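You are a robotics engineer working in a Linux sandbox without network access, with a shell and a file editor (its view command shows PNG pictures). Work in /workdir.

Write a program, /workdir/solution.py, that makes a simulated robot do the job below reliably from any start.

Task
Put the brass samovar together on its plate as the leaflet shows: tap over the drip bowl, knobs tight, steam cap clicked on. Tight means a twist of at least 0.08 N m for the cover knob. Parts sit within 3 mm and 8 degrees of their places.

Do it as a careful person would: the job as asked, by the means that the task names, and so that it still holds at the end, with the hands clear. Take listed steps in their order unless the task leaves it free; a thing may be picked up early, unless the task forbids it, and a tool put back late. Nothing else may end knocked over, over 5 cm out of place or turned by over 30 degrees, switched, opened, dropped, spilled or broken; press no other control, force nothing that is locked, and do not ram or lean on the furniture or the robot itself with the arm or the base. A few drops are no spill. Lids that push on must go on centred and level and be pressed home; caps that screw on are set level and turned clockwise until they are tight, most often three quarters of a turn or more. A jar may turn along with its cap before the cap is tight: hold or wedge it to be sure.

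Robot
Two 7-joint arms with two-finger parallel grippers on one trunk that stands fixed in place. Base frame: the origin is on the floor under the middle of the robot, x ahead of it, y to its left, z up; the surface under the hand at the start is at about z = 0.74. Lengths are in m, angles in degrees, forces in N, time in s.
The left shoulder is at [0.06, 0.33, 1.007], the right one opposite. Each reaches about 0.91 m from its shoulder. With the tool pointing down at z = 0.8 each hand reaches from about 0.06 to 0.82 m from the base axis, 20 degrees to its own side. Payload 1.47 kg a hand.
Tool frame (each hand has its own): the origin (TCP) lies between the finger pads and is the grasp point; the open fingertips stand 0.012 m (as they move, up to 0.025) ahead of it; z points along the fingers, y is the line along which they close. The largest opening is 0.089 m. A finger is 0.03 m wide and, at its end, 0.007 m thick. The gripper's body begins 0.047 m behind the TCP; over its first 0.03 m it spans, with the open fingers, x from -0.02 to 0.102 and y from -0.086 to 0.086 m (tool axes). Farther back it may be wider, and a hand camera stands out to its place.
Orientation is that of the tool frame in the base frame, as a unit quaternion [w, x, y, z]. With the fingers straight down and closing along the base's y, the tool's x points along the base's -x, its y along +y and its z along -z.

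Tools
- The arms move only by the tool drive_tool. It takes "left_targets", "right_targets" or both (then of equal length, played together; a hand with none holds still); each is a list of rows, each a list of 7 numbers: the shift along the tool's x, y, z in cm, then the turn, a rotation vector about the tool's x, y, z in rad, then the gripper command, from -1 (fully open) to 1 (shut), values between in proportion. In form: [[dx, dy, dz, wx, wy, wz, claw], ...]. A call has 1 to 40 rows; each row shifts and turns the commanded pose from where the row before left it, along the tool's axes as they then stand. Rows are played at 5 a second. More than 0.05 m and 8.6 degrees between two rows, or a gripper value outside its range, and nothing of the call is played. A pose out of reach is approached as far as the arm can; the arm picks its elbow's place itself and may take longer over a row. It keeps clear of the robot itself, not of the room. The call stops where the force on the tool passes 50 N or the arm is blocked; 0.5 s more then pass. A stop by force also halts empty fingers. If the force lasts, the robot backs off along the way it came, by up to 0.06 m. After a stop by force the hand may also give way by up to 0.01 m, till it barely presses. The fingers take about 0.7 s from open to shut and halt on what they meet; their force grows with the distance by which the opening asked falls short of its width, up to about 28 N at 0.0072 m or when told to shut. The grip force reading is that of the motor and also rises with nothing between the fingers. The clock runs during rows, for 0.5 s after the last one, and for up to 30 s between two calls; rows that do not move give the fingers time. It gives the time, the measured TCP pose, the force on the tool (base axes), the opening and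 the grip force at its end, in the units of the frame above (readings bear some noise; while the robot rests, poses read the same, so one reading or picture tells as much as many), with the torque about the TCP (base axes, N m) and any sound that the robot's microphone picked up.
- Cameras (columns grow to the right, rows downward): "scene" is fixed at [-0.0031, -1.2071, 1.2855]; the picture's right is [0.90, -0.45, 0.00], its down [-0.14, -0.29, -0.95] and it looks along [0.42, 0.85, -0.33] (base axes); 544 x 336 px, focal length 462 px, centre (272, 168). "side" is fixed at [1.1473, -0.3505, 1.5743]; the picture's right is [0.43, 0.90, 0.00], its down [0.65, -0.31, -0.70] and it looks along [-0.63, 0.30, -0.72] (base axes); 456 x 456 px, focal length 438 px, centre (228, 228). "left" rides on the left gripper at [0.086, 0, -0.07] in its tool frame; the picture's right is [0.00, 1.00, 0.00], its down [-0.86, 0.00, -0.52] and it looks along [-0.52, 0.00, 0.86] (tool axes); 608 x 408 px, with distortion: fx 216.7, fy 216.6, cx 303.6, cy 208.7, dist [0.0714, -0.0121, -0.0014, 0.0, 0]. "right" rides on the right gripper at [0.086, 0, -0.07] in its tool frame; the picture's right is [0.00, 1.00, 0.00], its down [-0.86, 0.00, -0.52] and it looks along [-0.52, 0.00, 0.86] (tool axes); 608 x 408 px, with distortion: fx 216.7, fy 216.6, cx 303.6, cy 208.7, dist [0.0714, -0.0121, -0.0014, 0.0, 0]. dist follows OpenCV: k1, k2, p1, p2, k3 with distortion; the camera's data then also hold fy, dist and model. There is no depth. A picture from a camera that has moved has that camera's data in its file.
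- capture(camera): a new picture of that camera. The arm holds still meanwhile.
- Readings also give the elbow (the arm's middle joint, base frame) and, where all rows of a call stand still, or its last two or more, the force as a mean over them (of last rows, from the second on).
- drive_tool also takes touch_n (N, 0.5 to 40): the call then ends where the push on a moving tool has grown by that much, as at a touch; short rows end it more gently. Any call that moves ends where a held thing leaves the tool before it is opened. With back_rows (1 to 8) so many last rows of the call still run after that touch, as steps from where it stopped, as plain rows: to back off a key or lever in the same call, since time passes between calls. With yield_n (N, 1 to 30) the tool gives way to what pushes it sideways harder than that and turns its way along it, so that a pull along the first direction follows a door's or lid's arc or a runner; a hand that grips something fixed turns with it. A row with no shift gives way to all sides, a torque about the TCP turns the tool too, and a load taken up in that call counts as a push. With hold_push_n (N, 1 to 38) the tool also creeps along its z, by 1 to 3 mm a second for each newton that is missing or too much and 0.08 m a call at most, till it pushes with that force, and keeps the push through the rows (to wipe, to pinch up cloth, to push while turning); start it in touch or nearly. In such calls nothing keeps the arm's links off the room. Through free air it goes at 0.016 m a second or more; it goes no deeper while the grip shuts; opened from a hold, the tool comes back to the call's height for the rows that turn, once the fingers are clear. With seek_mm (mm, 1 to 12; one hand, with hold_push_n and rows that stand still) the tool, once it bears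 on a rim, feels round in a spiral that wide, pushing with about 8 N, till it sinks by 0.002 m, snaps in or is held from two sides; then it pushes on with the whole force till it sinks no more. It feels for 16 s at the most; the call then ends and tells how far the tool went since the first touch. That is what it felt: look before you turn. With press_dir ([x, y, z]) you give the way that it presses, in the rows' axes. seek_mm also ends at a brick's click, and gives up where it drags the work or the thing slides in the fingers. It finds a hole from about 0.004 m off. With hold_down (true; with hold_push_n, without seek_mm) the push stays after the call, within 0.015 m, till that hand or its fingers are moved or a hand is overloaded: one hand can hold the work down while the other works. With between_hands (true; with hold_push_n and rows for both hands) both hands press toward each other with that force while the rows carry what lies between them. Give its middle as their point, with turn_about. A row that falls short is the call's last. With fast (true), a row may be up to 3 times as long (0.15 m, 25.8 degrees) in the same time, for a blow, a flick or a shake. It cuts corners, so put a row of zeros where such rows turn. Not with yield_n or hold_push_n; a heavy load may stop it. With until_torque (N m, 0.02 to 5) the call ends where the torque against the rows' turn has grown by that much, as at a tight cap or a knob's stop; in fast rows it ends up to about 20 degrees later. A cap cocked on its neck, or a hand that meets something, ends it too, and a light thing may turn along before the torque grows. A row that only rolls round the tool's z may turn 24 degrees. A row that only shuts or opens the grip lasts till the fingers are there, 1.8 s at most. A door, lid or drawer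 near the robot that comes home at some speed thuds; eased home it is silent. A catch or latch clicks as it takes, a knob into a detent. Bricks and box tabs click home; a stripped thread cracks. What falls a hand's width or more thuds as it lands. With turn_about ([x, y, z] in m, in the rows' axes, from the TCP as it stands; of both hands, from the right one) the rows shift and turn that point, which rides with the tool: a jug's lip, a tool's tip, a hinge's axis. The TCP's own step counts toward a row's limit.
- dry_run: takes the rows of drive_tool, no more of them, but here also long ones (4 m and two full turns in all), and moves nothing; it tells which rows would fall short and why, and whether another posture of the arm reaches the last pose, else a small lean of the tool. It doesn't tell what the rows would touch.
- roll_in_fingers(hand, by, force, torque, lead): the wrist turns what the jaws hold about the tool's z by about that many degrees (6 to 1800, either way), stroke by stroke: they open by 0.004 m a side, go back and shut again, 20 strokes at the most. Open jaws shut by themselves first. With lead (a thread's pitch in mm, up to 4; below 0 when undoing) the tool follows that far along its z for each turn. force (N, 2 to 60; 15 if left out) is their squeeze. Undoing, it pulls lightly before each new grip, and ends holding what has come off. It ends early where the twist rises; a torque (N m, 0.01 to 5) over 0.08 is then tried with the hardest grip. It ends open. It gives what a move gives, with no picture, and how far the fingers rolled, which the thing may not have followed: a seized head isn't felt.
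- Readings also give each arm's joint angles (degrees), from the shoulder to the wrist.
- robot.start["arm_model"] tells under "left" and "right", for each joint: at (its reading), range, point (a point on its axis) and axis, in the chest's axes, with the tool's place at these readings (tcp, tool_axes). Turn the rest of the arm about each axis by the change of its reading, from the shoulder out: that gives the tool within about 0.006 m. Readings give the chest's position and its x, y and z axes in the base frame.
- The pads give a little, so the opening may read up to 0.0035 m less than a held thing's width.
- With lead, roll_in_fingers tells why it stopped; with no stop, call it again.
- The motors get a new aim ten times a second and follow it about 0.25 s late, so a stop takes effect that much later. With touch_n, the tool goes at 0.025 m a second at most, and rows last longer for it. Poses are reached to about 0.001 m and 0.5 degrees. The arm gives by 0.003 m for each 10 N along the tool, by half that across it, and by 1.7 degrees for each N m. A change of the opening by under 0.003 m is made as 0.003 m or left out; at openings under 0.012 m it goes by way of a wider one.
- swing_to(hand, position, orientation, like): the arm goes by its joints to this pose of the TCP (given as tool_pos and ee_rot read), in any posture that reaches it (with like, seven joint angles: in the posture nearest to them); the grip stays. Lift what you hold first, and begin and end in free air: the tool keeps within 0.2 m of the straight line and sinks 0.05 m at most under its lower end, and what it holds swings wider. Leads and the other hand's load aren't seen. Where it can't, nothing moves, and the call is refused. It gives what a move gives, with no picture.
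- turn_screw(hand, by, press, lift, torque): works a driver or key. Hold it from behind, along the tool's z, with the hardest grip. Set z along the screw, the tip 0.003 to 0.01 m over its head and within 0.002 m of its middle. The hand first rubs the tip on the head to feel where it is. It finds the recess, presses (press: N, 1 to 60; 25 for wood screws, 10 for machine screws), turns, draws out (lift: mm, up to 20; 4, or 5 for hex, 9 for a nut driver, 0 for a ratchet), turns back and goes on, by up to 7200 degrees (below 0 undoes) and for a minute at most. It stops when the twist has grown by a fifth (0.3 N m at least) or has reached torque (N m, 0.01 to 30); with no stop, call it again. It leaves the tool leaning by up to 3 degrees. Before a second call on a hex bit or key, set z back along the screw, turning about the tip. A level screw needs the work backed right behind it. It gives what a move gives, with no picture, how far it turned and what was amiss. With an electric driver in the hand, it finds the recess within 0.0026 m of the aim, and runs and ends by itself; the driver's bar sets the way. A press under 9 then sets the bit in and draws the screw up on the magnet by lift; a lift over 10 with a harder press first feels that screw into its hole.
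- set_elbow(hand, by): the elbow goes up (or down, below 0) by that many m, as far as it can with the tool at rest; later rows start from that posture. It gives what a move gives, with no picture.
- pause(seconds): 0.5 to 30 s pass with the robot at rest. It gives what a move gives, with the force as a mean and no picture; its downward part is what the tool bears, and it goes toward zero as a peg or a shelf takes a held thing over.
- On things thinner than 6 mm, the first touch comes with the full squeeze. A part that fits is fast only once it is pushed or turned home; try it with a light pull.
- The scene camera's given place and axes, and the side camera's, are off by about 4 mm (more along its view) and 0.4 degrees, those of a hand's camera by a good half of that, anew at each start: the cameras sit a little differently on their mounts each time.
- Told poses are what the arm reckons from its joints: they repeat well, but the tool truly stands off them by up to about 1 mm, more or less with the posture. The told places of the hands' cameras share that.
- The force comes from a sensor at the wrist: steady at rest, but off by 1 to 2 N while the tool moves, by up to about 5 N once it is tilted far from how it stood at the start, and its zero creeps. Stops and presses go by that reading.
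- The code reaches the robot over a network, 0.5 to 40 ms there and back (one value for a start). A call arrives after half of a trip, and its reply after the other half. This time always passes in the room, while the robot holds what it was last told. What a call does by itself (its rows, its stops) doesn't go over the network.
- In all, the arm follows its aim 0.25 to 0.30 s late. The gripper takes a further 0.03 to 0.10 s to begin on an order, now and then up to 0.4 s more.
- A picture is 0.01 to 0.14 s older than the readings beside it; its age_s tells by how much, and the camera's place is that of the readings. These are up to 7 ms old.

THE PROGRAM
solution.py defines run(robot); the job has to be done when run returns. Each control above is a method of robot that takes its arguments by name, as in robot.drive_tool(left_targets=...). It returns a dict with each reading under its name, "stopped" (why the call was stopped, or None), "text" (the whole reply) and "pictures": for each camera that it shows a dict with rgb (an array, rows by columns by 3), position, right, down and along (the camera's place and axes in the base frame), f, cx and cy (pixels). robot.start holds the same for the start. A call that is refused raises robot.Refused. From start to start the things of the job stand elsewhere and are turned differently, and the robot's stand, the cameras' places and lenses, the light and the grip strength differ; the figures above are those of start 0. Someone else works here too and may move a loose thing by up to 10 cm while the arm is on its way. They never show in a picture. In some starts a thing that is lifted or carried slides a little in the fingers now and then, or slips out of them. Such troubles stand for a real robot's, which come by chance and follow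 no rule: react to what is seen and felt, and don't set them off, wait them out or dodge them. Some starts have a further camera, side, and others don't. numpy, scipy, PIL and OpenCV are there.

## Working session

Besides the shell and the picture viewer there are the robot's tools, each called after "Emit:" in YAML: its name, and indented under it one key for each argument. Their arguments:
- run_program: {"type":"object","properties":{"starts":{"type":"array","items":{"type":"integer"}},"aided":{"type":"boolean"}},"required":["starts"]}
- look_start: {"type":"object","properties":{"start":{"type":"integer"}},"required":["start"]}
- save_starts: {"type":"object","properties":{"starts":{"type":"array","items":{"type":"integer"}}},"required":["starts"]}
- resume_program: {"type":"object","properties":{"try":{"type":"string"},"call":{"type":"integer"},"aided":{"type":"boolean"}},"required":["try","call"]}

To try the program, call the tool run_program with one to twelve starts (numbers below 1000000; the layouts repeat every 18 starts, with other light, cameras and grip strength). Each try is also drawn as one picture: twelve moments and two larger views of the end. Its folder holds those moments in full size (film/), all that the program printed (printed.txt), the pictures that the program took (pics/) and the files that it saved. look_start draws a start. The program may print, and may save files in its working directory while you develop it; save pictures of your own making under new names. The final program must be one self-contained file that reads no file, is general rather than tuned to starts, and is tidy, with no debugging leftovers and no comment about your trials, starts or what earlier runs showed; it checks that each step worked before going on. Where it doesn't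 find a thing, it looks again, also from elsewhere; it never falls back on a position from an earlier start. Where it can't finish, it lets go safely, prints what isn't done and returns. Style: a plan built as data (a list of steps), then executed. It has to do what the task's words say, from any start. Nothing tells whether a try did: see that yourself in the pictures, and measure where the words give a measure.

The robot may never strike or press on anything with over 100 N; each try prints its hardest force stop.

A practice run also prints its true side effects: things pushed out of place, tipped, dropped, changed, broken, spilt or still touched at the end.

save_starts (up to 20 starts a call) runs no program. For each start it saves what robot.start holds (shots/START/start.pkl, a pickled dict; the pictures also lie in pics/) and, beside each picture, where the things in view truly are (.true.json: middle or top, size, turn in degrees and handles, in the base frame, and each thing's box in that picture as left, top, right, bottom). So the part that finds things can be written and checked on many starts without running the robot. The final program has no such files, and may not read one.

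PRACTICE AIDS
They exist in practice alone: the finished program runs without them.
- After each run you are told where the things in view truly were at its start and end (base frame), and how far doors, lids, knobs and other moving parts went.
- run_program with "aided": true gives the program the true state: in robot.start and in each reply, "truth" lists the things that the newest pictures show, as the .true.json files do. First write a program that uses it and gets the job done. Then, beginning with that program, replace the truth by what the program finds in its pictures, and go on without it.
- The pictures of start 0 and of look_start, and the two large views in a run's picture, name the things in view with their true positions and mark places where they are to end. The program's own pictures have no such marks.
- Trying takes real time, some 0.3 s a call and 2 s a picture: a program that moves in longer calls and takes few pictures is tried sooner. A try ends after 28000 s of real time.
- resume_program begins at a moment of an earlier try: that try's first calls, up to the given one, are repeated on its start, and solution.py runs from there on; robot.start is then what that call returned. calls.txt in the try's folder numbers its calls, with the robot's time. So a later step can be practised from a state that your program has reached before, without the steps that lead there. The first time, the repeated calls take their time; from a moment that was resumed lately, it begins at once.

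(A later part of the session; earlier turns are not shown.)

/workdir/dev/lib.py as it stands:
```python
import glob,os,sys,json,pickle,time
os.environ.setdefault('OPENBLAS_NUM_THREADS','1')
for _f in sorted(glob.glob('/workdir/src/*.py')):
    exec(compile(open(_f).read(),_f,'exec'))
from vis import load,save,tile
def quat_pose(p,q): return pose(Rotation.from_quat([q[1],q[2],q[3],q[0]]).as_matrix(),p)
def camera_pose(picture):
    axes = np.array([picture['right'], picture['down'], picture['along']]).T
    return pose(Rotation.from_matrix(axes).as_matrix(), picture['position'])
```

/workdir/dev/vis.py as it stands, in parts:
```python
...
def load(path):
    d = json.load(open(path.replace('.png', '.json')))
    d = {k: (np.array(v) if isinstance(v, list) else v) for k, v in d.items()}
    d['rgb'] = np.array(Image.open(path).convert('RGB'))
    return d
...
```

```bash
cd /workdir/dev; for f in cov.py pf.py rb.py st.py go.sh x3.py x4.py x5.py x6.py ed.py lg.sh off.py; do echo "=== $f"; cat $f; done; ls ../runs | tail -30
```

```text
=== cov.py
from off import *
from st import rests_of
from scipy.spatial import ConvexHull
import sys
STATES=[min(glob.glob(f'../runs/{r}/state_*.pkl'),key=lambda f:int(f.split('_')[-1][:-4]))[8:] for r in('041_start74','041_start75','041_start77','041_start78','041_start81','041_start84','041_start87')]
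SEAT={'foot':'foot','bowl':'drip bowl','tank':'tank','lever':'tap lever','handle':'left handle','tube':'fire tube','cover':'cover','cap':'steam cap','knob':'left knob','crown':'crown','pot':'teapot','lid':'teapot top'}
B=restore(STATES[0]); S=[pickle.load(open('../runs/'+s,'rb')) for s in STATES]
HULL={}
def hull(kind):
    if kind not in HULL:
        P=np.concatenate([s.corners for s in kind.shape.solids]); HULL[kind]=P[ConvexHull(P).vertices],np.argwhere(kind.shape.table<0).mean(0)*kind.shape.cell+kind.shape.origin
    return HULL[kind]
def settle(t):
    P,com=hull(t.kind); up=t.at[2,:3].copy(); h=lambda u:((com-P)@u.T).max(0)
    for _ in range(200):
        c=unit(up+.03*spread_directions(40)); k=h(c).argmin()
        if h(c)[k]>h(up[None])[0]-2e-5: break
        up=c[k]
    t.at=align(t.at[:3,:3]@up,Z,t.middle)@t.at
    t.at=shift(Z*(.752-apply(t.at,P)[:,2].min()))@t.at
def setup(k,name):
    load_state(B,S[k]); B.seated={'board':B.board,'plate':B.plate}
    for n,s in SEATS.items():
        if n==SEAT[name]: break
        t=[t for t in B.loose if t.kind.name==s.part and t not in B.seated.values()][0]; t.at=B.goal(s); B.seated[n]=t
    return [t for t in B.loose if t.kind.name==name][0]
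def put_at(t,up,rng):
    P,_=hull(t.kind)
    while True:
        x,y=(rng.uniform(-.15,.15),rng.uniform(-.42,.42)) if rng.random()<.75 else (rng.uniform(-.15,.28),rng.uniform(-.52,.52))
        t.at=shift(apply(B.board.at,(x,y,0)))@turn(Z,rng.uniform(0,360))@align(up,Z)@shift(-t.kind.shape.middle)
        on=abs(x)<.17 and abs(y)<.44
        t.at=shift(Z*((.752 if on else .74)-apply(t.at,P)[:,2].min()))@t.at
        sk=apply(shift(Z*.003)@t.at,t.kind.skin)[None]
        if B.room.clearance(sk,np.zeros(sk.shape[1]),[t])[0]>.0025 and (not on or abs(x)<.16 and abs(y)<.43): return x,y
def chain(t,seat):
    out=''
    for _ in range(6):
        try: stop,ways=B.plan(t,seat)
        except Setback: return out+'X'
        if stop is seat: return out+'ok'
        t.at=B.goal(stop); a=tilt_of(t.at); settle(t); out+='L%.0f/%.0f '%(a,tilt_of(t.at))
    return out+'loop'
def up_of(tilt,az): return apply(turn(Z,az)@turn(Y,tilt),Z)
CASES={'lever':[(100,0),(100,180),(73,90)],'cap':[(90,0),(138,0),(180,0)],'knob':[(90,0),(76,0),(131,0),(180,0)],'lid':[(0,0),(133,0),(91,0)],'crown':[(0,0),(76,0),(180,0)],
 'bowl':[(0,0),(180,0)],'foot':[(0,0),(113,0)],'tube':[(90,0)],'pot':[(0,0),(60,30),(60,150),(120,20)],'cover':[(0,0),(160,0)],
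 'handle':[(48,180),(166,0),(91,46),(59,180),(92,0),(126,180),(94,180),(154,180)],'tank':[(44,69),(44,-101),(44,178),(71,-65),(95,54),(74,164)]}
if __name__=='__main__':
  n=int(sys.argv[1])
  for name in sys.argv[2:]:
    name,*only=name.split(':')
    for i,(tilt,az) in enumerate(CASES[name]):
        if only and str(i) not in only[0]: continue
        res=[]; c=time.process_time()
        for k in range(n):
            t=setup(k%7,name); x,y=put_at(t,up_of(tilt,az),np.random.default_rng(k+100*i)); r=chain(t,SEATS[SEAT[name]]); res.append(r if r.endswith('ok') else f'[{k} {x:.2f},{y:.2f} {r}]')
        print(name,tilt,az,f'{sum(r.endswith("ok") for r in res)}/{n}','; '.join(res),'%.0fs'%(time.process_time()-c),flush=True)
=== pf.py
from cov import *
import cProfile,pstats,signal
name,i,k=sys.argv[1],int(sys.argv[2]),int(sys.argv[3])
t=setup(k%7,name); print(put_at(t,up_of(*CASES[name][i]),np.random.default_rng(k+100*i)))
for h in HOLDS[name]:
    g,held,c=h.grips(t.kind); r=roomy_grips(B.room,t,t.at,g,h,.04); print(h.centre,len(g),len(r[0]),[len(stations(a,t,g,r,.04).grip) for a in B.arms],sorted({int(round(180-tilt_of(x))) for x in g[np.unique(r[0])]}))
def stop(*a): raise KeyboardInterrupt
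signal.signal(signal.SIGALRM,stop); signal.alarm(40)
p=cProfile.Profile(); p.enable()
try: print(chain(t,SEATS[SEAT[name]]))
except KeyboardInterrupt: print('timeout')
p.disable()
if len(sys.argv)>4: pstats.Stats(p).sort_stats('cumtime').print_stats(14)
=== rb.py
"""rebuild a Fitter from the survey pictures of a tidy run"""
from off import *
def pic(run,n,B,gap=OPEN):
    f=glob.glob(f'../runs/{run}/pics/{int(n):03d}_*.png')[0]; p=load(f); a=B.arms['right' in f]; v=View(p,a.camera,camera_pose(p)@inverse(MOUNT)); mask_hand(v,gap); return v
def rebuild(run):
    cache=f'rb_{run}.pkl'
    s=pickle.load(open('../shots/0/start.pkl','rb')); k=Kin({},s['arm_model']); k.start=s; k.r=dict(s,stopped=None); B=k.B=Fitter(k)
    for a in B.arms: B.link.readings=k.put(a.side,a.rest); a.aim=a.tool
    if os.path.exists(cache): load_state(B,pickle.load(open(cache,'rb'))); return B
    fs=sorted(glob.glob(f'../runs/{run}/pics/*.png'),key=lambda f:int(f.split('/')[-1].split('_')[0])); fs=[f for f in fs if '/000_' not in f][:14]
    for a in B.arms: a.camera.mount=calibrate_mount([load(f) for f in fs if a.side in f][:2])
    V=[pic(run,f.split('/')[-1].split('_')[0],B) for f in fs]
    B.find_plate(V[:2]); B.board.at=B.plate.at@shift(BOARD_MIDDLE); m=B.board.at[:3,3]; B.room.counter=m[1]+.61
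    for v in V[:2]:
        wood=apply(B.board.at,np.array(list(product(np.linspace(-.16,.16,12),np.linspace(-.4,.4,30),[0])))); v.camera.wood=np.median(sample(v.rgb,v.project(wood[v.sees(wood)])),0)
    search_fixture(B.leaflet,V[:2],m+(.24,-.35,-.012),m+(.42,-.16,0),range(-15,16,5))
    for t in B.loose:
        sure,t.at=search(t,V,B.room,*B.bounds()); t.at=B.way_round(t,None) if sure>.4 else None; print(t.name,round(sure,2),t.at is not None and t.middle.round(3))
    pickle.dump(dump_state(B),open(cache,'wb')); return B
def seat_upto(B,name):
    for n,s in SEATS.items():
        if n==name: break
        t=[t for t in B.loose if t.kind.name==s.part and t not in B.seated.values()][0]; t.at=B.goal(s); B.seated[n]=t
=== st.py
from lib import *
from scipy.spatial import ConvexHull
def rests_of(kind,com=None):
    S=kind.shape
    P=np.concatenate([s.corners if s.span is not None else s.points(*(lambda a:(a[0].astype(int),0*a[0],a[1]))(np.array(list(product(range(len(s.sides)),np.arange(96)*np.pi/48))).T)) for s in S.solids]); P=P[ConvexHull(P).vertices]
    if com is None: com=np.argwhere(S.table<0).mean(0)*S.cell+S.origin
    U=spread_directions(20000); h=((P-com)@U.T).max(0); nb=cKDTree(U).query(U,9)[1]
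    nxt=nb[np.arange(len(U)),h[nb].argmin(1)]
    for _ in range(12): nxt=nxt[nxt]
    ids,c=np.unique(nxt,return_counts=True); out=[]
    for i,n in zip(ids,c):
        up=-U[i]; tilt=np.degrees(np.arccos(up[2])); az=heading(up) if kind.turns else 0
        for o in out:
            if (abs(o[0]-tilt)<4 and not kind.turns) or o[3]@up>np.cos(np.radians(7)): o[2]+=n; break
        else: out.append([tilt,az,n,up,h[i]])
    return com,[o for o in sorted(out,key=lambda o:-o[2]) if o[2]>60]
if __name__=='__main__':
  for name in LOOSE[:9]+('lever','knob','cap'):
    com,R=rests_of(KINDS[name]); print(name,(com*1000).round(1),KINDS[name].tilts,'|',*['t%.0f a%.0f %.0f%%;'%(t,a,n/200) for t,a,n,u,h in R])
=== go.sh
#!/bin/bash
# usage: go.sh RESUME|None SETBACKS [extra]
cd /workdir; r=$1; [ "$r" != None ] && r="'$r'"; printf "RESUME=$r\nSETBACKS=$2\n" > dev/cfg.py; shift; shift; dev/build.sh dev/h.py dev/cfg.py dev/x1.py "$@"
=== x3.py
STOP_AFTER=('put','right handle')
PLAN[PLAN.index(STOP_AFTER)+1:]=[]
=== x4.py
def prepare(B):
    for t in B.loose:
        if t.name==LOST: t.lose()
    for a in B.arms: a.aim=a.tool; a.claw=float(np.clip(1-2*a.gap/OPEN,-1,1))
    B.board.at[:2, 3] = apply(B.plate.at, BOARD_MIDDLE)[:2]*KEEP+B.board.at[:2,3]*(1-KEEP)
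=== x5.py
LOST='handle 2'
KEEP=1
=== x6.py
import random
DROP=0.36; RND=random.Random(); DROPPED=set()
_take=Mover.take; _swing=Arm.swing
def drop_now(arm):
    arm.drop_at=None; t=arm.load; print('   # DROP',t.name,arm.tool[:3,3].round(3),file=arm.link.robot.log,flush=True)
    arm.load=None; arm.set_gap(min(arm.gap+0.012,OPEN)); arm.set_gap(min(arm.gap+0.02,OPEN)); arm.set_gap(0); t.lose()
    raise Setback(f'dropped {t.name}')
def take(self,thing,ways,views):
    way=_take(self,thing,ways,views); way.arm.drop_at=None
    if thing.name not in DROPPED and RND.random()<DROP:
        DROPPED.add(thing.name)
        if RND.random()<.25: drop_now(way.arm)
        way.arm.drop_at=RND.uniform(.02,.2)
    return way
def swing(self,goal,splits=3):
    if self.load is not None and getattr(self,'drop_at',None):
        way=np.linspace(self.joints,goal,40); p=self.chain.forward(way)[0][:,:3,3]; run=np.r_[0,np.cumsum(np.linalg.norm(np.diff(p,axis=0),axis=1))]
        left,self.drop_at=self.drop_at,None
        if run[-1]>left:
            _swing(self,way[np.searchsorted(run,left)]); drop_now(self)
        _swing(self,goal,splits); self.drop_at=left-run[-1]; return
    _swing(self,goal,splits)
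Mover.take=take; Arm.swing=swing
=== ed.py
def sub(p,a,b,n=1):
    p='/workdir/'+p; s=open(p).read(); assert a in s,(p,a); assert n==0 or s.count(a)==n,(p,a,s.count(a)); open(p,'w').write(s.replace(a,b))
def between_marks(p,a,b,new):
    p='/workdir/'+p; s=open(p).read(); i=s.index(a); j=s.index(b,i) if b else len(s); open(p,'w').write(s[:i]+new+s[j:])
=== lg.sh
#!/bin/bash
# usage: lg.sh run [from] [to] : compact log
f=$(ls -d /workdir/runs/$1/log.txt /workdir/runs/$1_*/log.txt 2>/dev/null | head -1)
awk -v a=${2:-0} -v b=${3:-99999} '$1+0>0{n=$1+0} n>=a&&n<=b' $f | grep -v -e ' capture ' -e 'TEXT' | sed -e 's/ r[0-9]* / /; s/swing_to/sw/; s/drive_tool/dr/; s/, /,/g; s/  */ /g; s/-0\.0,/0,/g; s/0\.0,/0,/g; s/stopped in row \([0-9]*\).*: the force.*asked/STOP\1/; s/{.fast.: True} //' | cut -c1-${W:-170}
=== off.py
from ov import *
exec(compile(open('/workdir/dev/h.py').read(),'/workdir/dev/h.py','exec'))
class Kin:
    """kinematic stand-in for the robot"""
    Refused=KeyError
    def __init__(s,readings,model,n=0):
        s.base=pickle.load(open('../shots/0/start.pkl','rb')); s.start=dict(s.base,**readings); s.start['arm_model']=model; s.model=model; s.r=dict(s.start,stopped=None); s.n=n; s.t=0; s.calls=0; s.B=None
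    def arm(s,h): return s.B.arms[h=='right']
    def put(s,h,q):
        T=s.arm(h).chain.forward(q[None])[0][0]; s.r=dict(s.r); s.r[h+'_joint angles']=q; s.r[h+'_tool_pos']=T[:3,3]; s.r[h+'_ee_rot']=Rotation.from_matrix(T[:3,:3]).as_quat(scalar_first=True); s.calls+=1; return s.r
    def swing_to(s,hand,position,orientation,like):
        s.t+=.6+abs(np.array(like)-s.r[hand+'_joint angles']).max()/50; return s.put(hand,np.array(like))
    def drive_tool(s,**k):
        h='left' if 'left_targets' in k else 'right'; a=s.arm(h); q=np.array(s.r[h+'_joint angles']); T=a.chain.forward(q[None])[0][0]
        for r in k[h+'_targets']:
            T=T@pose(spin(r[3:6])[:3,:3],np.array(r[:3])/100); q,g=a.chain.follow(q[None],T[None]); q=q[0]; s.t+=.2
            if not g[0]: s.bad=getattr(s,'bad',0)+1
        s.t+=.5; s.r=dict(s.r); s.r[h+'_finger_gap']=max(OPEN*(1-r[6])/2,getattr(s,'width',0) if r[6]>.99 else 0); return s.put(h,q)
    def capture(s,camera): s.pics=getattr(s,'pics',0)+1; return s.base
def restore(path):
    S=pickle.load(open('../runs/'+path,'rb')); V=None
    if isinstance(S,tuple): S,names,V=S
    k=Kin(S['readings'],S['model'],S['n']); B=k.B=Fitter(k); load_state(B,S)
    if V is None: return B
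    out=[]
    for d in V:
        v=View.__new__(View); v.__dict__.update(d); del v.__dict__['bustle']; v.camera=Camera(**d['camera']); v.fingers=[Thing('finger',KINDS['pad'],f) for f in d['fingers']]; out.append(v)
    N={t.name:t for t in B.room.things}
    return B,[N[n] for n in names],out
036_start47
036_start49
036_start50
036_start55
036_start56
036_start71
037_start46
037_start56
038_start56
039_start56
040_start46
041_start72
041_start74
041_start75
041_start77
041_start78
041_start81
041_start84
041_start87
042_start100
042_start101
042_start102
042_start103
042_start104
042_start105
042_start106
042_start107
042_start108
042_start110
kin
```

```bash
cd /workdir/runs; for d in 036_* 042_*; do echo "$d: $(cat $d/printed.txt | tr '\n' '|' | cut -c1-420)"; done; grep -h -o "the [a-z]* [12] slipped" */printed.txt */log.txt 2>/dev/null | sort | uniq -c
```

```text
036_start40: The samovar is put together.|
036_start43: The samovar is put together.|
036_start44: The samovar is put together.|
036_start46: put drip bowl: the bowl 1 slipped out of the fingers|put right handle: the handle 2 slipped out of the fingers|put right handle: the fingers met something on their way to the handle 2|put right handle: the fingers met something on their way to the handle 2|put right handle: the fingers met something on their way to the handle 2|put right handle: the fingers met something on their way to the handle 2|put right handle:
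036_start47: The samovar is put together.|
036_start49: put left handle: no free way to bring the handle 1|put right handle: the handle 2 slipped out of the fingers|The samovar is put together.|
036_start50: The samovar is put together.|
036_start55: The samovar is put together.|
036_start56: put tank: the tank 1 slipped out of the fingers|put tank: no way to take the tank 1|put tank: no way to take the tank 1|put tank: no way to take the tank 1|put tank: no way to take the tank 1|put tank: no way to take the tank 1|Not done: put tank, put tap lever, put left handle, put right handle, put fire tube, put cover, put steam cap, click steam cap, put left knob, put right knob, tighten left knob, tighten right 
036_start71: The samovar is put together.|
042_start100: put tank: the tank 1 is not where it was|The samovar is put together.|
042_start101: The samovar is put together.|
042_start102: put fire tube: the tube 1 slipped out of the fingers|put cover: the cover 1 slipped out of the fingers|The samovar is put together.|
042_start103: put left handle: no free way to bring the handle 1|put right handle: the handle 2 would not go in|put right handle: no free way to bring the handle 2|put steam cap: the steam cap is not in its seat|put steam cap: the cap 1 was not found|put steam cap: the cap 1 was not found|put steam cap: the cap 1 was not found|put steam cap: the cap 1 was not found|put steam cap: the cap 1 was not found|put steam cap: the cap 1 wa
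042_start104: click steam cap: the steam cap did not click|The samovar is put together.|
042_start105: The samovar is put together.|
042_start106: The samovar is put together.|
042_start107: put drip bowl: the bowl 1 slipped out of the fingers|put left handle: the handle 1 slipped out of the fingers|The samovar is put together.|
042_start108: put foot: the right fingers did not meet what they were to hold|put tap lever: the lever 1 slipped out of the fingers|put tap lever: no way to take the lever 1|put tap lever: no way to take the lever 1|put tap lever: no way to take the lever 1|put tap lever: no way to take the lever 1|put tap lever: no way to take the lever 1|put tap lever: no way to take the lever 1|put tap lever: no way to take the lever 1|put tap 
042_start110: put tank: the left hand did not get where it was sent|The samovar is put together.|
      4 the bowl 1 slipped
      1 the cover 1 slipped
      2 the foot 1 slipped
      3 the handle 1 slipped
     10 the handle 2 slipped
      1 the lever 1 slipped
      2 the lid 1 slipped
      1 the tank 1 slipped
      1 the tube 1 slipped
```

```bash
cd /workdir/runs; grep -l -i "snap\|click" */log.txt | tail -12; for r in 041_start74 041_start75 041_start77 041_start78; do echo == $r; grep -n -i -B4 -A3 "snap\|clicks\|a click" $r/log.txt | cut -c1-230 | head -24; done
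```

```text
034_start33/log.txt
034_start34/log.txt
034_start53/log.txt
035_start25/log.txt
041_start72/log.txt
041_start74/log.txt
041_start75/log.txt
041_start77/log.txt
041_start78/log.txt
041_start81/log.txt
041_start84/log.txt
041_start87/log.txt
== 041_start74
919-722 t1116.4 r2007 drive_tool left 1x[-0.02, 0.0, 0.1, 0.0, 0.0, 0.0] c1.00  [0.6348, -0.0695, 0.9717] F [-0.7, 0.0, 4.8] M [-0.02, -0.17, 0.03] gap 0.0 22.1  
920-723 t1117.2 r2009 drive_tool left 1x[-0.02, 0.0, 0.1, 0.0, 0.0, 0.0] c1.00  [0.635, -0.0697, 0.9717] F [-1.1, 0.2, 6.8] M [-0.02, -0.18, 0.02] gap 0.0 22.4  
921-724 t1118.0 r2011 drive_tool left 1x[-0.02, 0.0, 0.1, 0.0, 0.0, 0.0] c1.00  [0.6349, -0.0697, 0.9717] F [-0.9, 0.1, 6.6] M [-0.02, -0.16, 0.03] gap 0.0 22.9  
922-725 t1118.7 r2013 drive_tool left 1x[-0.02, 0.0, 0.1, 0.0, 0.0, 0.0] c1.00  [0.6354, -0.0695, 0.9716] F [-1.0, 0.2, 8.2] M [0.01, -0.13, 0.02] gap 0.0 22.9  
923:726 t1119.5 r2014 drive_tool left 1x[-0.02, 0.0, 0.1, 0.0, 0.0, 0.0] c1.00  [0.6353, -0.0696, 0.9691] F [-0.2, -0.1, 6.9] M [0.01, -0.06, 0.02] gap 0.0 22.9  {'heard': 'snap'}
924-727 t1120.2 r2016 drive_tool left 1x[0.09, 0.0, -0.5, 0.0, 0.0, 0.0] c1.00  [0.6347, -0.0693, 0.9689] F [-0.6, 0.2, 1.6] M [0.0, -0.1, 0.01] gap 0.0 23.1  
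925-728 t1121.0 r2018 drive_tool left 1x[0.0, 0.0, 0.0, 0.0, 0.0, 0.0] c1.00  [0.6344, -0.0692, 0.9689] F [-1.1, 0.0, 1.4] M [0.01, -0.17, 0.03] gap 0.0 23.0  
926-729 t1122.3 r2019 drive_tool left 4x[0.0, 0.0, -5.0, 0.0, 0.0, 0.0] c1.00  [0.6282, -0.0636, 1.0181] F [-1.2, -0.1, 0.7] M [0.03, -0.17, 0.03] gap 0.0 23.0  
== 041_start75
731-567 t998.7 r1679 drive_tool right 1x[-0.02, 0.0, 0.1, 0.0, 0.0, 0.0] c1.00  [0.4826, 0.1279, 0.97] F [-1.0, -1.4, 6.0] M [0.02, 0.03, 0.0] gap 0.0 22.2  
732-568 t999.5 r1681 drive_tool right 1x[-0.02, 0.0, 0.1, 0.0, 0.0, 0.0] c1.00  [0.4825, 0.1275, 0.97] F [-0.6, -0.5, 7.1] M [-0.02, 0.03, 0.0] gap 0.0 22.2  
733-569 t1000.2 r1683 drive_tool right 1x[-0.02, 0.0, 0.1, 0.0, 0.0, 0.0] c1.00  [0.4828, 0.1278, 0.97] F [-0.9, -1.1, 8.4] M [0.01, 0.03, 0.01] gap 0.0 22.1  
734-570 t1001.0 r1684 drive_tool right 1x[-0.02, 0.0, 0.1, 0.0, 0.0, 0.0] c1.00  [0.4826, 0.1278, 0.9699] F [-0.7, -1.0, 9.2] M [0.03, 0.06, 0.01] gap 0.0 22.1  
735:571 t1001.8 r1686 drive_tool right 1x[-0.02, 0.0, 0.1, 0.0, 0.0, 0.0] c1.00  [0.4824, 0.1278, 0.9691] F [-0.9, -1.7, 9.8] M [0.02, 0.08, 0.01] gap 0.0 21.9  {'heard': 'snap'}
736-572 t1002.6 r1688 drive_tool right 1x[0.13, 0.0, -0.73, 0.0, 0.0, 0.0] c1.00  [0.4825, 0.1277, 0.9694] F [0.4, 0.0, 1.5] M [0.0, 0.02, 0.0] gap 0.0 22.4  
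737-573 t1003.4 r1689 drive_tool right 1x[0.0, 0.0, 0.0, 0.0, 0.0, 0.0] c1.00  [0.4825, 0.1276, 0.9695] F [0.3, 0.2, 0.8] M [-0.01, 0.01, 0.0] gap 0.0 22.3  
738-574 t1004.8 r1691 drive_tool right 4x[0.0, 0.0, -5.0, 0.0, 0.0, 0.0] c1.00  [0.4779, 0.1198, 1.0184] F [0.1, 0.2, 0.0] M [-0.01, 0.01, -0.01] gap 0.0 22.5  
== 041_start77
577-445 t750.1 r1369 drive_tool left 1x[0.0, 0.0, 0.1, 0.0, 0.0, 0.0] c1.00  [0.5376, 0.0291, 0.9705] F [-0.4, 0.2, 6.2] M [0.04, -0.01, 0.02] gap 0.0 22.1  
578-446 t750.9 r1371 drive_tool left 1x[0.0, 0.0, 0.1, 0.0, 0.0, 0.0] c1.00  [0.5376, 0.0291, 0.9705] F [-0.1, 0.1, 6.1] M [0.03, -0.01, 0.01] gap 0.0 21.8  
579-447 t751.7 r1373 drive_tool left 1x[0.0, 0.0, 0.1, 0.0, 0.0, 0.0] c1.00  [0.5376, 0.029, 0.9705] F [-0.2, 0.2, 7.3] M [0.05, 0.0, 0.02] gap 0.0 22.4  
580-448 t752.5 r1375 drive_tool left 1x[0.0, 0.0, 0.1, 0.0, 0.0, 0.0] c1.00  [0.5377, 0.0288, 0.9704] F [-0.6, 0.3, 8.6] M [0.07, 0.01, 0.01] gap 0.0 21.7  
581:449 t753.2 r1377 drive_tool left 1x[0.0, 0.0, 0.1, 0.0, 0.0, 0.0] c1.00  [0.5376, 0.0287, 0.9695] F [-1.5, 0.7, 9.2] M [0.09, 0.01, 0.01] gap 0.0 22.5  {'heard': 'snap'}
582-450 t754.0 r1379 drive_tool left 1x[0.0, 0.0, -0.65, 0.0, 0.0, 0.0] c1.00  [0.5368, 0.0293, 0.9696] F [0.9, -0.4, 1.2] M [0.01, 0.02, 0.0] gap 0.0 22.1  
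583-451 t754.8 r1381 drive_tool left 1x[0.0, 0.0, 0.0, 0.0, 0.0, 0.0] c1.00  [0.5368, 0.0293, 0.9696] F [0.8, -0.2, 0.9] M [0.01, 0.03, 0.01] gap 0.0 22.6  
584-452 t756.2 r1382 drive_tool left 4x[0.0, 0.0, -5.0, 0.0, 0.0, 0.0] c1.00  [0.537, 0.0293, 1.0195] F [-0.3, -0.3, -0.2] M [0.05, -0.04, 0.01] gap 0.0 22.9  
== 041_start78
596-456 t770.6 r1490 drive_tool left 1x[0.0, 0.0, 0.1, 0.0, 0.0, 0.0] c1.00  [0.4368, 0.0777, 0.9699] F [-1.2, 1.0, 5.4] M [-0.02, 0.05, 0.0] gap 0.0 19.9  
597-457 t771.4 r1492 drive_tool left 1x[0.0, 0.0, 0.1, 0.0, 0.0, 0.0] c1.00  [0.4366, 0.078, 0.9698] F [-0.8, 0.4, 7.0] M [-0.01, 0.06, -0.01] gap 0.0 20.0  
598-458 t772.1 r1494 drive_tool left 1x[0.0, 0.0, 0.1, 0.0, 0.0, 0.0] c1.00  [0.4368, 0.0776, 0.9698] F [-1.4, 0.8, 7.2] M [0.02, 0.07, -0.01] gap 0.0 20.1  
599-459 t772.9 r1496 drive_tool left 1x[0.0, 0.0, 0.1, 0.0, 0.0, 0.0] c1.00  [0.4367, 0.0779, 0.9697] F [-0.9, 0.4, 8.7] M [-0.01, 0.11, 0.0] gap 0.0 20.4  
600:460 t773.6 r1499 drive_tool left 1x[0.0, 0.0, 0.1, 0.0, 0.0, 0.0] c1.00  [0.4371, 0.0775, 0.9689] F [-2.5, 1.9, 9.2] M [-0.03, 0.1, -0.01] gap 0.0 19.8  {'heard': 'snap'}
601-461 t774.4 r1501 drive_tool left 1x[0.0, 0.0, -0.57, 0.0, 0.0, 0.0] c1.00  [0.4363, 0.0786, 0.9688] F [-0.2, 0.7, 1.2] M [-0.05, 0.04, -0.01] gap 0.0 14.2  
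602-462 t775.1 r1502 drive_tool left 1x[0.0, 0.0, 0.0, 0.0, 0.0, 0.0] c1.00  [0.4364, 0.0783, 0.9688] F [-0.1, 0.7, 0.2] M [-0.03, 0.02, -0.01] gap 0.0 14.3  
603-463 t776.4 r1504 drive_tool left 4x[0.0, 0.0, -5.0, 0.0, 0.0, 0.0] c1.00  [0.4362, 0.0781, 1.0191] F [-0.1, 0.5, 0.1] M [-0.06, 0.01, 0.0] gap 0.0 14.1  
```

```bash
cd /workdir/runs/042_start104; ls; head -5 calls.txt | cut -c1-300; grep -n -i "snap\|click" calls.txt | head; wc -l calls.txt; cat ../../dev/mont.py ../../dev/crop.py; ls pics | tail -70 | tr '\n' ' '
```

```text
calls.txt
film
film.png
pics
printed.txt
solution.py
1 2.7 s swing_to
2 5.1 s swing_to
3 5.2 s capture
4 9.2 s swing_to
5 12.9 s swing_to
678 calls.txt
import sys,cv2,numpy as np,glob
run=sys.argv[1]; ims=[]
for n in sys.argv[2:]:
    f=[g for g in glob.glob(f'/workdir/runs/{run}/pics/{int(n):03d}_*.png')][0]
    im=cv2.imread(f); cv2.putText(im,f.split('/')[-1],(5,15),0,.5,(0,255,255)); ims.append(im)
while len(ims)%2: ims.append(ims[0]*0)
cv2.imwrite('/workdir/v/a.png',np.vstack([np.hstack(ims[i:i+2]) for i in range(0,len(ims),2)]))
import sys,glob,cv2
from lib import *
run=sys.argv[1]; c=np.array(sys.argv[2].split(','),float); r=float(sys.argv[3]); ims=[]
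for n in sys.argv[4:]:
    f=glob.glob(f'../runs/{run}/pics/{int(n):03d}_*.png')[0]; p=load(f); v=View(p,Camera(MOUNT),camera_pose(p)@inverse(MOUNT)); N=300
    d=unit(c-v.eye[:3,3]); u=unit(np.cross(d,Z if abs(d[2])<.95 else -v.eye[:3,1])); w=np.cross(u,d); F=pose(np.array([u,w,-d]).T,c); res=2*r/N
    j,i=np.meshgrid(np.arange(N)-N/2+.5,np.arange(N)-N/2+.5); uv=v.project(apply(F,np.stack([j*res,-i*res,0*j],-1))).astype(np.float32)-.5
    im=cv2.remap((255*(v.rgb/255.)**.7).astype(np.uint8),uv[...,0],uv[...,1],cv2.INTER_CUBIC); cv2.putText(im,f.split('/')[-1][:-4],(3,14),0,.5,(255,255,255),1); ims.append(im)
save(tile(ims,4),'a')
503_left.json 503_left.png 504_right.json 504_right.png 509_left.json 509_left.png 510_right.json 510_right.png 571_left.json 571_left.png 572_right.json 572_right.png 581_left.json 581_left.png 582_right.json 582_right.png 586_left.json 586_left.png 587_right.json 587_right.png 636_right.json 636_right.png 637_left.json 637_left.png 641_right.json 641_right.png 644_right.json 644_right.png 649_right.json 649_right.png 658_left.json 658_left.png 659_right.json 659_right.png 667_right.json 667_right.png 668_left.json 668_left.png 671_right.json 671_right.png 673_right.json 673_right.png 676_right.json 676_right.png 685_left.json 685_left.png 686_right.json 686_right.png 693_right.json 693_right.png 694_left.json 694_left.png 697_left.json 697_left.png 699_left.json 699_left.png 703_left.json 703_left.png 712_right.json 712_right.png 713_left.json 713_left.png 720_left.json 720_left.png 721_right.json 721_right.png 727_left.json 727_left.png 730_right.json 730_right.png 
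```

```bash
cd /workdir/runs/042_start104; awk '{printf "%s:%s ", $1, substr($4,1,2)}' calls.txt | cut -c2600-4300; echo; python3 - <<'E'
import glob,json
for f in sorted(glob.glob('pics/*.json'),key=lambda f:int(f.split('/')[1].split('_')[0])):
    n=int(f.split('/')[1].split('_')[0])
    if 340<n<512:
        d=json.load(open(f)); print(f[5:-5],[round(x,3) for x in d['position']],[round(x,2) for x in d['along']])
E
```

```text
r 388:dr 389:dr 390:ca 391:sw 392:ca 393:sw 394:ca 395:sw 396:ca 397:sw 398:ca 399:sw 400:ca 401:sw 402:sw 403:ca 404:dr 405:sw 406:ca 407:dr 408:dr 409:dr 410:dr 411:sw 412:sw 413:sw 414:ca 415:ca 416:dr 417:pa 418:dr 419:dr 420:dr 421:dr 422:ca 423:ca 424:sw 425:sw 426:sw 427:sw 428:ca 429:sw 430:sw 431:ca 432:dr 433:sw 434:ca 435:dr 436:dr 437:dr 438:dr 439:sw 440:sw 441:sw 442:ca 443:ca 444:dr 445:pa 446:dr 447:dr 448:dr 449:dr 450:ca 451:ca 452:dr 453:dr 454:sw 455:dr 456:sw 457:dr 458:sw 459:ca 460:ca 461:dr 462:dr 463:dr 464:ca 465:ca 466:dr 467:dr 468:dr 469:dr 470:dr 471:dr 472:dr 473:dr 474:dr 475:dr 476:dr 477:dr 478:dr 479:dr 480:dr 481:dr 482:dr 483:dr 484:dr 485:dr 486:dr 487:dr 488:dr 489:dr 490:dr 491:dr 492:dr 493:dr 494:dr 495:dr 496:dr 497:dr 498:dr 499:dr 500:dr 501:dr 502:dr 503:dr 504:dr 505:dr 506:dr 507:dr 508:dr 509:dr 510:dr 511:dr 512:dr 513:dr 514:dr 515:dr 516:dr 517:dr 518:dr 519:dr 520:dr 521:dr 522:dr 523:ca 524:ca 525:dr 526:dr 527:sw 528:dr 529:sw 530:sw 531:dr 532:sw 533:ca 534:ca 535:dr 536:dr 537:dr 538:ca 539:ca 540:dr 541:dr 542:dr 543:dr 544:dr 545:dr 546:dr 547:dr 548:dr 549:dr 550:dr 551:dr 552:dr 553:dr 554:dr 555:dr 556:dr 557:dr 558:dr 559:dr 560:dr 561:dr 562:dr 563:dr 564:dr 565:dr 566:dr 567:dr 568:dr 569:dr 570:dr 571:dr 572:dr 573:dr 574:dr 575:dr 576:dr 577:dr 578:dr 579:dr 580:dr 581:dr 582:dr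 583:dr 584:dr 585:ca 586:ca 587:sw 588:sw 589:sw 590:ca 591:sw 592:sw 593:ca 594:dr 595:sw 596:sw 597:sw 598:ca 599:dr 600:dr 601:dr 602:dr 603:sw 604:sw 605:sw 606:sw 607:ca 608:ca 609:dr 610:pa 611:dr 612:dr 613:dr 614:dr 615:ca 616:ca 617:sw 618:sw 619:ca 620:sw 621:ca 622:dr 623:sw 624:ca 625:dr 626:dr 627:dr 628:dr 629:sw 630:s

347_left [0.59, -0.028, 1.069] [-0.37, 0.35, -0.86]
348_right [0.406, 0.135, 1.035] [0.51, -0.73, -0.45]
353_right [0.556, -0.436, 0.86] [-0.82, 0.0, -0.57]
355_right [0.388, -0.496, 0.86] [0.7, 0.29, -0.66]
358_right [0.518, -0.515, 0.89] [-0.3, 0.42, -0.85]
367_left [0.585, -0.009, 1.08] [-0.77, 0.28, -0.57]
368_right [0.405, 0.071, 1.05] [0.76, -0.4, -0.51]
378_right [0.361, 0.094, 1.031] [0.76, -0.4, -0.51]
379_left [0.585, -0.008, 1.08] [-0.77, 0.28, -0.57]
410_left [0.623, 0.243, 0.997] [-0.65, -0.66, -0.36]
413_right [0.624, -0.179, 0.998] [-0.64, 0.67, -0.38]
432_right [0.545, 0.09, 1.09] [-0.36, -0.38, -0.85]
434_right [0.526, -0.363, 0.877] [-0.82, 0.0, -0.57]
436_right [0.527, -0.263, 0.999] [-0.56, -0.47, -0.68]
438_right [0.314, -0.529, 0.959] [0.58, 0.56, -0.59]
440_right [0.564, -0.485, 0.959] [-0.66, 0.55, -0.5]
442_right [0.431, -0.4, 0.878] [-0.41, 0.63, -0.66]
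445_right [0.378, -0.217, 0.848] [0.07, -0.89, -0.45]
448_right [0.499, -0.375, 0.845] [-0.85, 0.22, -0.48]
457_left [0.65, 0.179, 1.015] [-0.88, -0.43, -0.21]
458_right [0.49, 0.086, 1.086] [0.47, -0.11, -0.88]
465_right [0.45, 0.093, 1.093] [0.45, -0.1, -0.88]
466_left [0.65, 0.18, 1.015] [-0.88, -0.44, -0.21]
471_right [0.547, -0.224, 0.877] [-0.7, -0.29, -0.65]
474_right [0.424, -0.37, 0.878] [0.55, 0.51, -0.66]
478_right [0.56, -0.269, 0.901] [-0.55, -0.12, -0.83]
486_left [0.541, -0.068, 1.073] [-0.11, 0.63, -0.77]
487_right [0.538, -0.11, 0.884] [-0.04, 0.86, 0.52]
494_right [0.541, -0.16, 0.865] [-0.04, 0.86, 0.51]
495_left [0.541, -0.068, 1.072] [-0.11, 0.63, -0.77]
503_left [0.531, 0.073, 1.11] [-0.02, 0.02, -1.0]
504_right [0.585, -0.173, 0.946] [-0.31, 0.95, 0.02]
509_left [0.531, 0.074, 1.111] [-0.02, 0.02, -1.0]
510_right [0.571, -0.132, 0.921] [-0.31, 0.95, 0.02]
```

```bash
cd /workdir/dev; python3 crop.py 042_start104 0.495,0.035,0.94 0.06 347 348 367 368 378 379 410 413 432 457 458 465; awk '$1>=318 && $1<=392 {printf "%s:%s(%s) ", $1, substr($4,1,2),$2}' ../runs/042_start104/calls.txt
```

```text
318:sw(543.1) 319:ca(543.2) 320:dr(544.4) 321:dr(545.9) 322:dr(547.1) 323:dr(548.6) 324:sw(550.8) 325:sw(552.6) 326:sw(553.8) 327:sw(556.9) 328:ca(556.9) 329:ca(556.9) 330:dr(558.4) 331:pa(559.4) 332:dr(561.7) 333:dr(563.2) 334:dr(564.8) 335:dr(565.5) 336:dr(566.5) 337:dr(567.8) 338:ca(567.9) 339:ca(567.9) 340:sw(570.6) 341:sw(573.1) 342:dr(574.2) 343:sw(575.6) 344:dr(576.7) 345:dr(577.9) 346:dr(578.6) 347:dr(579.4) 348:dr(580.1) 349:dr(580.9) 350:dr(581.6) 351:dr(582.4) 352:dr(583.1) 353:dr(583.9) 354:dr(584.6) 355:dr(585.4) 356:dr(586.1) 357:dr(586.9) 358:dr(587.6) 359:dr(588.4) 360:dr(589.1) 361:dr(589.9) 362:dr(590.6) 363:dr(591.4) 364:dr(592.1) 365:dr(593.5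) 366:dr(594.4) 367:sw(596.5) 368:sw(598.7) 369:ca(598.8) 370:sw(600.7) 371:sw(603.1) 372:ca(603.1) 373:dr(606.7) 374:sw(608.6) 375:dr(609.8) 376:dr(610.9) 377:dr(611.7) 378:dr(612.4) 379:dr(613.2) 380:dr(613.9) 381:dr(614.7) 382:dr(615.4) 383:dr(616.2) 384:dr(616.9) 385:dr(617.7) 386:dr(618.4) 387:dr(619.2) 388:dr(620.5) 389:dr(621.9) 390:ca(621.9) 391:sw(626.1) 392:ca(626.1) 
```

View /workdir/v/a.png

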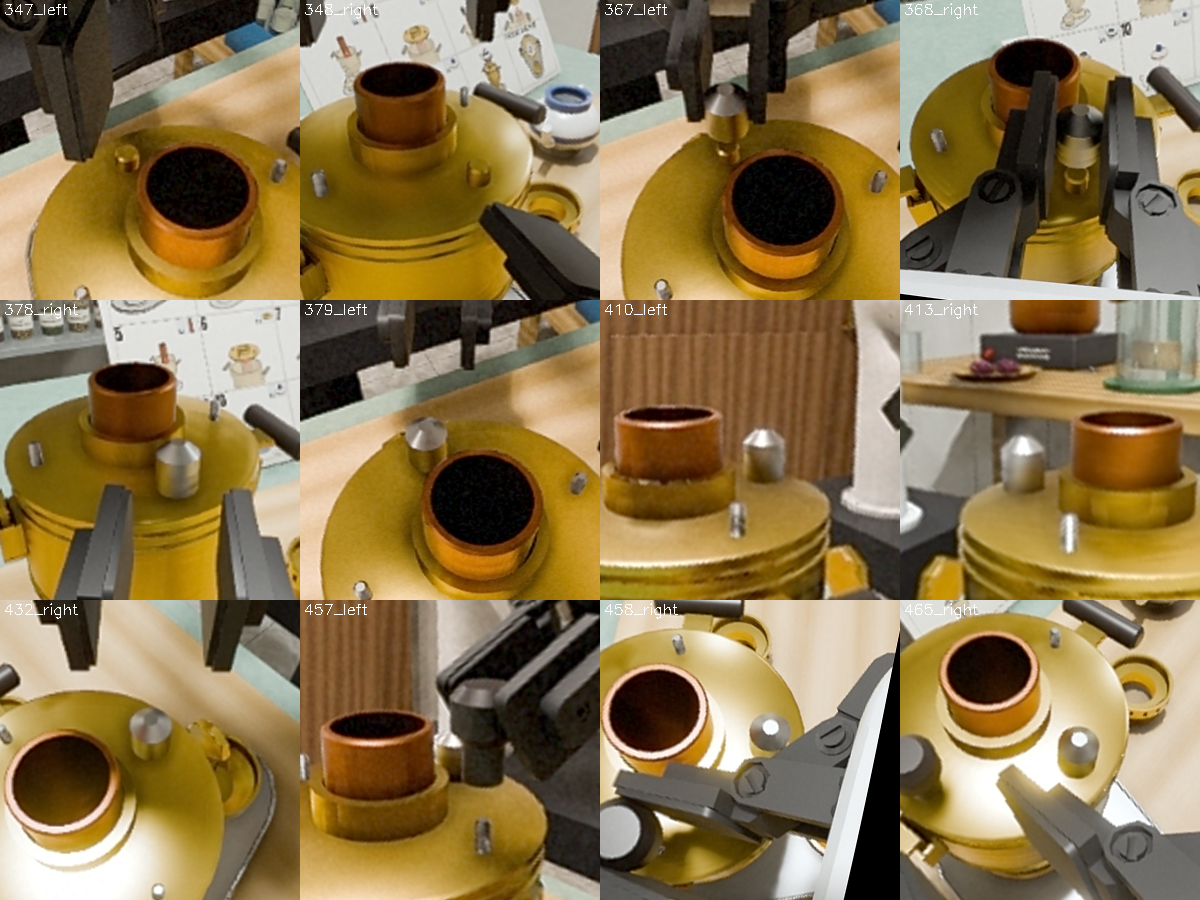

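```bash
cd /workdir/dev; cat h.py | head -120; cat x1.py
```

```text
# ---- practice harness
import pickle, time, os, sys, json, traceback
from PIL import Image
TRUE_NAMES={'keyhole plate':'plate','samovar foot':'foot','drip bowl':'bowl','samovar tank':'tank','tap lever':'lever','fire tube':'tube','tank cover':'cover','side handle':'handle','chimney crown':'crown','little teapot':'pot','little teapot top':'lid','cover knob':'knob','steam cap':'cap'}
LIMIT=7500
class Enough(BaseException): pass
class Spy:
    def __init__(s, robot, n=0):
        s.r=robot; s.n=n; s.start=robot.start; s.Refused=robot.Refused; s.log=open('log.txt','a'); s.truth=None; s.t0=time.time()
    def __getattr__(s, name):
        def call(**k):
            try: r=getattr(s.r,name)(**k)
            except s.Refused as e:
                print('REFUSED',name,np.round(k.get('like',0)),e,file=s.log,flush=True); raise
            s.n+=1
            if time.time()-s.t0>LIMIT: raise Enough
            if r.get('truth'): s.truth=r['truth']
            side=k.get('hand') or k.get('camera') or ('left' if 'left_targets' in k else 'right')
            o={a:b for a,b in k.items() if not a.endswith('targets') and a not in('position','orientation','like','hand','camera')}
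            rows=k.get(side+'_targets'); d=f"{len(rows)}x{np.round(np.sum(rows,0)[:6],2).tolist()} c{rows[-1][6]:.2f}" if rows else ''
            g=lambda n:r.get(side+'_'+n)
            print(s.n,f"t{r.get('clock')} r{time.time()-s.t0:.0f}",name,side,d,o or '',*([] if name=='capture' else [g('tool_pos'),*([np.round(g('joint angles')).astype(int).tolist()] if name=='swing_to' else []),'F',g('wrist_force'),'M',g('moment'),'gap',g('finger_gap'),g('grasp_force'),(r.get('stopped') or '').split(';')[0],{a:b for a,b in r.items() if 'sound' in a or 'heard' in a} or '']),file=s.log,flush=True)
            if name in('roll_in_fingers',) or 'seek_mm' in k or r.get('stopped') or 'click' in r.get('text','') or 'thud' in r.get('text',''): print('   TEXT',[l for l in r['text'].split('\n') if not l.startswith(('left_','right_','chest','clock','left joints','right joints','stopped in row'))],file=s.log,flush=True)
            return r
        return call
OLD=['foot','drip bowl','tank','tap lever','left handle','right handle','fire tube','cover','steam cap','left knob','right knob','crown','teapot','teapot top']
def dump_state(B):
    return dict(things={t.name:t.at for t in B.room.things},last={t.name:t.last for t in B.room.things},counter=B.room.counter,seated={n:t.name for n,t in B.seated.items()},steps=set(B.done),
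        arms=[dict(rest=a.rest,claw=a.claw,cam=a.camera.__dict__,load=a.load and a.load.name,in_hand=a.in_hand,held_at=a.held_at,aim=a.aim) for a in B.arms],n=B.link.robot.n,
        readings={k:v for k,v in B.link.readings.items() if k!='pictures'},model=B.link.robot.model)
def load_state(B,S):
    N={t.name:t for t in B.room.things}
    for n,a in S['things'].items(): N[n].at=a; N[n].last=S.get('last',{}).get(n)
    B.room.counter=B.board.at[1,3]+.61
    if 'done' in S:
        B.seated.update({OLD[k]:N[n] for k,n in sorted(S['done'].items())}); B.done={('survey',),('clear',)}|{('put',OLD[k]) for k in S['done']}
    else:
        B.seated={k:N[n] for k,n in S['seated'].items()}; B.done=set(S['steps'])
    for a,d in zip(B.arms,S['arms']):
        a.claw=d['claw']; a.camera.__dict__.update(d['cam']); a.load=N.get(d['load']); a.in_hand=d['in_hand']; a.held_at=d.get('held_at',a.gap); a.aim=d.get('aim',a.aim)
def checkpoint(B,tag):
    pickle.dump(dump_state(B),open(f'state_{B.link.robot.n}.pkl','wb')); print(f'== {tag} at call {B.link.robot.n} clock {B.link.readings["clock"]} real {time.time()-B.link.robot.t0:.0f}',flush=True)
    print('==',tag,file=B.link.robot.log,flush=True)
def draw(things,v,others,c,r,n=330):
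    d=unit(c-v.eye[:3,3]); u=unit(np.cross(d,Z if abs(d[2])<.95 else -v.eye[:3,1])); w=np.cross(u,d); F=pose(np.array([u,w,-d]).T,c); res=2*r/n
    j,i=np.meshgrid(np.arange(n)-n/2+.5,np.arange(n)-n/2+.5); uv=v.project(apply(F,np.stack([j*res,-i*res,0*j],-1))).astype(np.float32)-.5
    im=cv2.remap((255*(v.rgb/255.)**.7).astype(np.uint8),uv[...,0],uv[...,1],cv2.INTER_CUBIC); D=np.linalg.norm(c-v.eye[:3,3])
    for t,col in zip(things,[(255,0,0),(0,60,255),(0,200,0),(255,0,255)]*5):
        pts,_=t.kind.shape.edges(apply(inverse(t.at),v.eye[:3,3]),res*5); pts=apply(t.at,pts); pts=pts[v.sees(pts,[o for o in others if o.name!=t.name])]
        q=apply(inverse(F),pts); q=q[:,:2]*(D/(D-q[:,2]))[:,None]/res*[1,-1]+n/2
        for a,b in q.astype(int):
            if 0<=a<n-1 and 0<=b<n-1: im[b:b+2,a:a+2]=col
    return im
def pack(v): return dict(v.__dict__,camera=v.camera.__dict__,fingers=[f.at for f in v.fingers],grains={},tints={},bustle=None)
def snap(B,tag,things,views,c=None,r=None):
    t=things[0]; c=t.middle if c is None else c; r=r or t.kind.shape.radius*1.25+.008; os.makedirs('dbg',exist_ok=True); name=f'dbg/{B.link.robot.n:03d}_{tag}'
    Image.fromarray(np.concatenate([draw(things,v,B.room.known(),c,r) for v in views],1)).save(name+'.png')
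    pickle.dump((dump_state(B),[t.name for t in things],[pack(v) for v in views]),open(name+'.pkl','wb'))
def against_truth(B,thing):
    T=[t for t in B.link.robot.truth or [] if TRUE_NAMES.get(t['name'])==thing.kind.name]
    if not T: return ''
    t=min(T,key=lambda t:np.linalg.norm(thing.middle-t['centre']))
    return f"true-mine {((t['centre']-thing.middle)*1000).round(1)} tilt {t['tilt']}/{tilt_of(thing.at):.1f} yaw {t['yaw']+90}/{heading(thing.at[:3,0]):.1f}"
def hook(cls,name,after):
    f=getattr(cls,name)
    def g(self,*a,**k):
        r=f(self,*a,**k); after(self,r,*a,**k); return r
    setattr(cls,name,g)
def note(B,*a): print('   #',*a,file=B.link.robot.log,flush=True)
def trace(B,tag,things,views,value):
    if not views: return
    snap(B,tag+'_'+things[0].kind.name,things,views)
    note(B,tag,things[0].name,np.round(value,2),*[against_truth(B,t) for t in things])
def stepper(name):
    f=getattr(Fitter,name)
    def g(self,*a):
        B=self; print('==',name,*a,file=B.link.robot.log,flush=True); c=time.process_time()
        if B.link.robot.n and not B.inner:
            pickle.dump(dump_state(B),open(f'state_{B.link.robot.n}.pkl','wb'))
        n=B.link.robot.n; B.inner+=1
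        try: return f(self,*a)
        except Setback as e:
            note(B,'SETBACK',e); raise
        except Exception as e:
            note(B,'BUG',e); traceback.print_exc(file=sys.stdout); raise
        finally:
            B.inner-=1; note(B,f'[{name} {" ".join(a)} {n}-{B.link.robot.n} t{B.link.readings["clock"]:.0f} r{time.time()-B.link.robot.t0:.0f} c{time.process_time()-c:.0f}]')
    setattr(Fitter,name,g)
def hooks():
    Fitter.inner=0
    hook(Bench,'examine',lambda B,r,t,*a:trace(B,'examine',[t],r[1],[r[0],B.appraise(t,r[1]) if r[1] else 0]))
    hook(Mover,'sight',lambda B,r,arm,seat,views:trace(B,'sight',[arm.load]+[B.seated[seat.guide or seat.base]]*(seat.base!='board'),views,r))
    hook(Fitter,'sits',lambda B,r,t,seat,proud,views:(trace(B,'sits',[t],views,[r,borne_out(t,views,B.room.known())]),off:=inverse(B.goal(seat))@nearest_alike(t.kind,t.at,B.goal(seat)),note(B,'off',(off[:3,3]*1000).round(1),round(tilt_of(off),1),round(heading(off[:3,0]),1))))
    hook(Mover,'lower',lambda B,r,arm,seat,nudge:note(B,'lower',r,((arm.load.at-B.goal(seat))[:3,3]*1000).round(1)))
    hook(Mover,'plan',lambda B,r,t,seat:note(B,'plan',t.name,'seat' if r[0] is seat else f'LAY-BY {r[0].at[:3,3].round(2)} tilt {tilt_of(r[0].at):.0f}',len(r[1]),r[1][0].arm.side,round(r[1][0].cost,1)))
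    hook(Mover,'come_near',lambda B,r,t,ways:note(B,'near',t.name,r.arm.side,r.hold.centre,'lean',round(180-tilt_of(r.at@r.grip)),'in part',round(180-tilt_of(r.grip))))
    hook(Fitter,'stroke',lambda B,r,*a:note(B,'stroke',round(r,3),a[2]))
    for n in('survey','clear','put','click','tighten','inspect'): stepper(n)
def begin(robot,resume=None):
    S=resume and pickle.load(open(f'/workdir/runs/{resume}','rb'))
    spy=Spy(robot,S['n'] if S else 0)
    spy.model=S['model'] if S else robot.start['arm_model']
    spy.start=dict(S['readings'] if S else {},**{**robot.start,'arm_model':spy.model})
    B=Fitter(spy); hooks()
    if S: load_state(B,S)
    return B
def run(robot):
    B=begin(robot,RESUME); count=[0]; w=Mover.withdraw
    def withdraw(s):
        count[0]+=1
        if count[0]>SETBACKS: raise Enough
        w(s)
    Mover.withdraw=withdraw
    if RESUME and 'prepare' in globals(): prepare(B)
    try: print('LEFT',B.work(PLAN))
    except Enough: print('ENOUGH',[s for s in PLAN if s not in B.done][:1])
    except Exception: traceback.print_exc(file=sys.stdout)
    checkpoint(B,'end')
```

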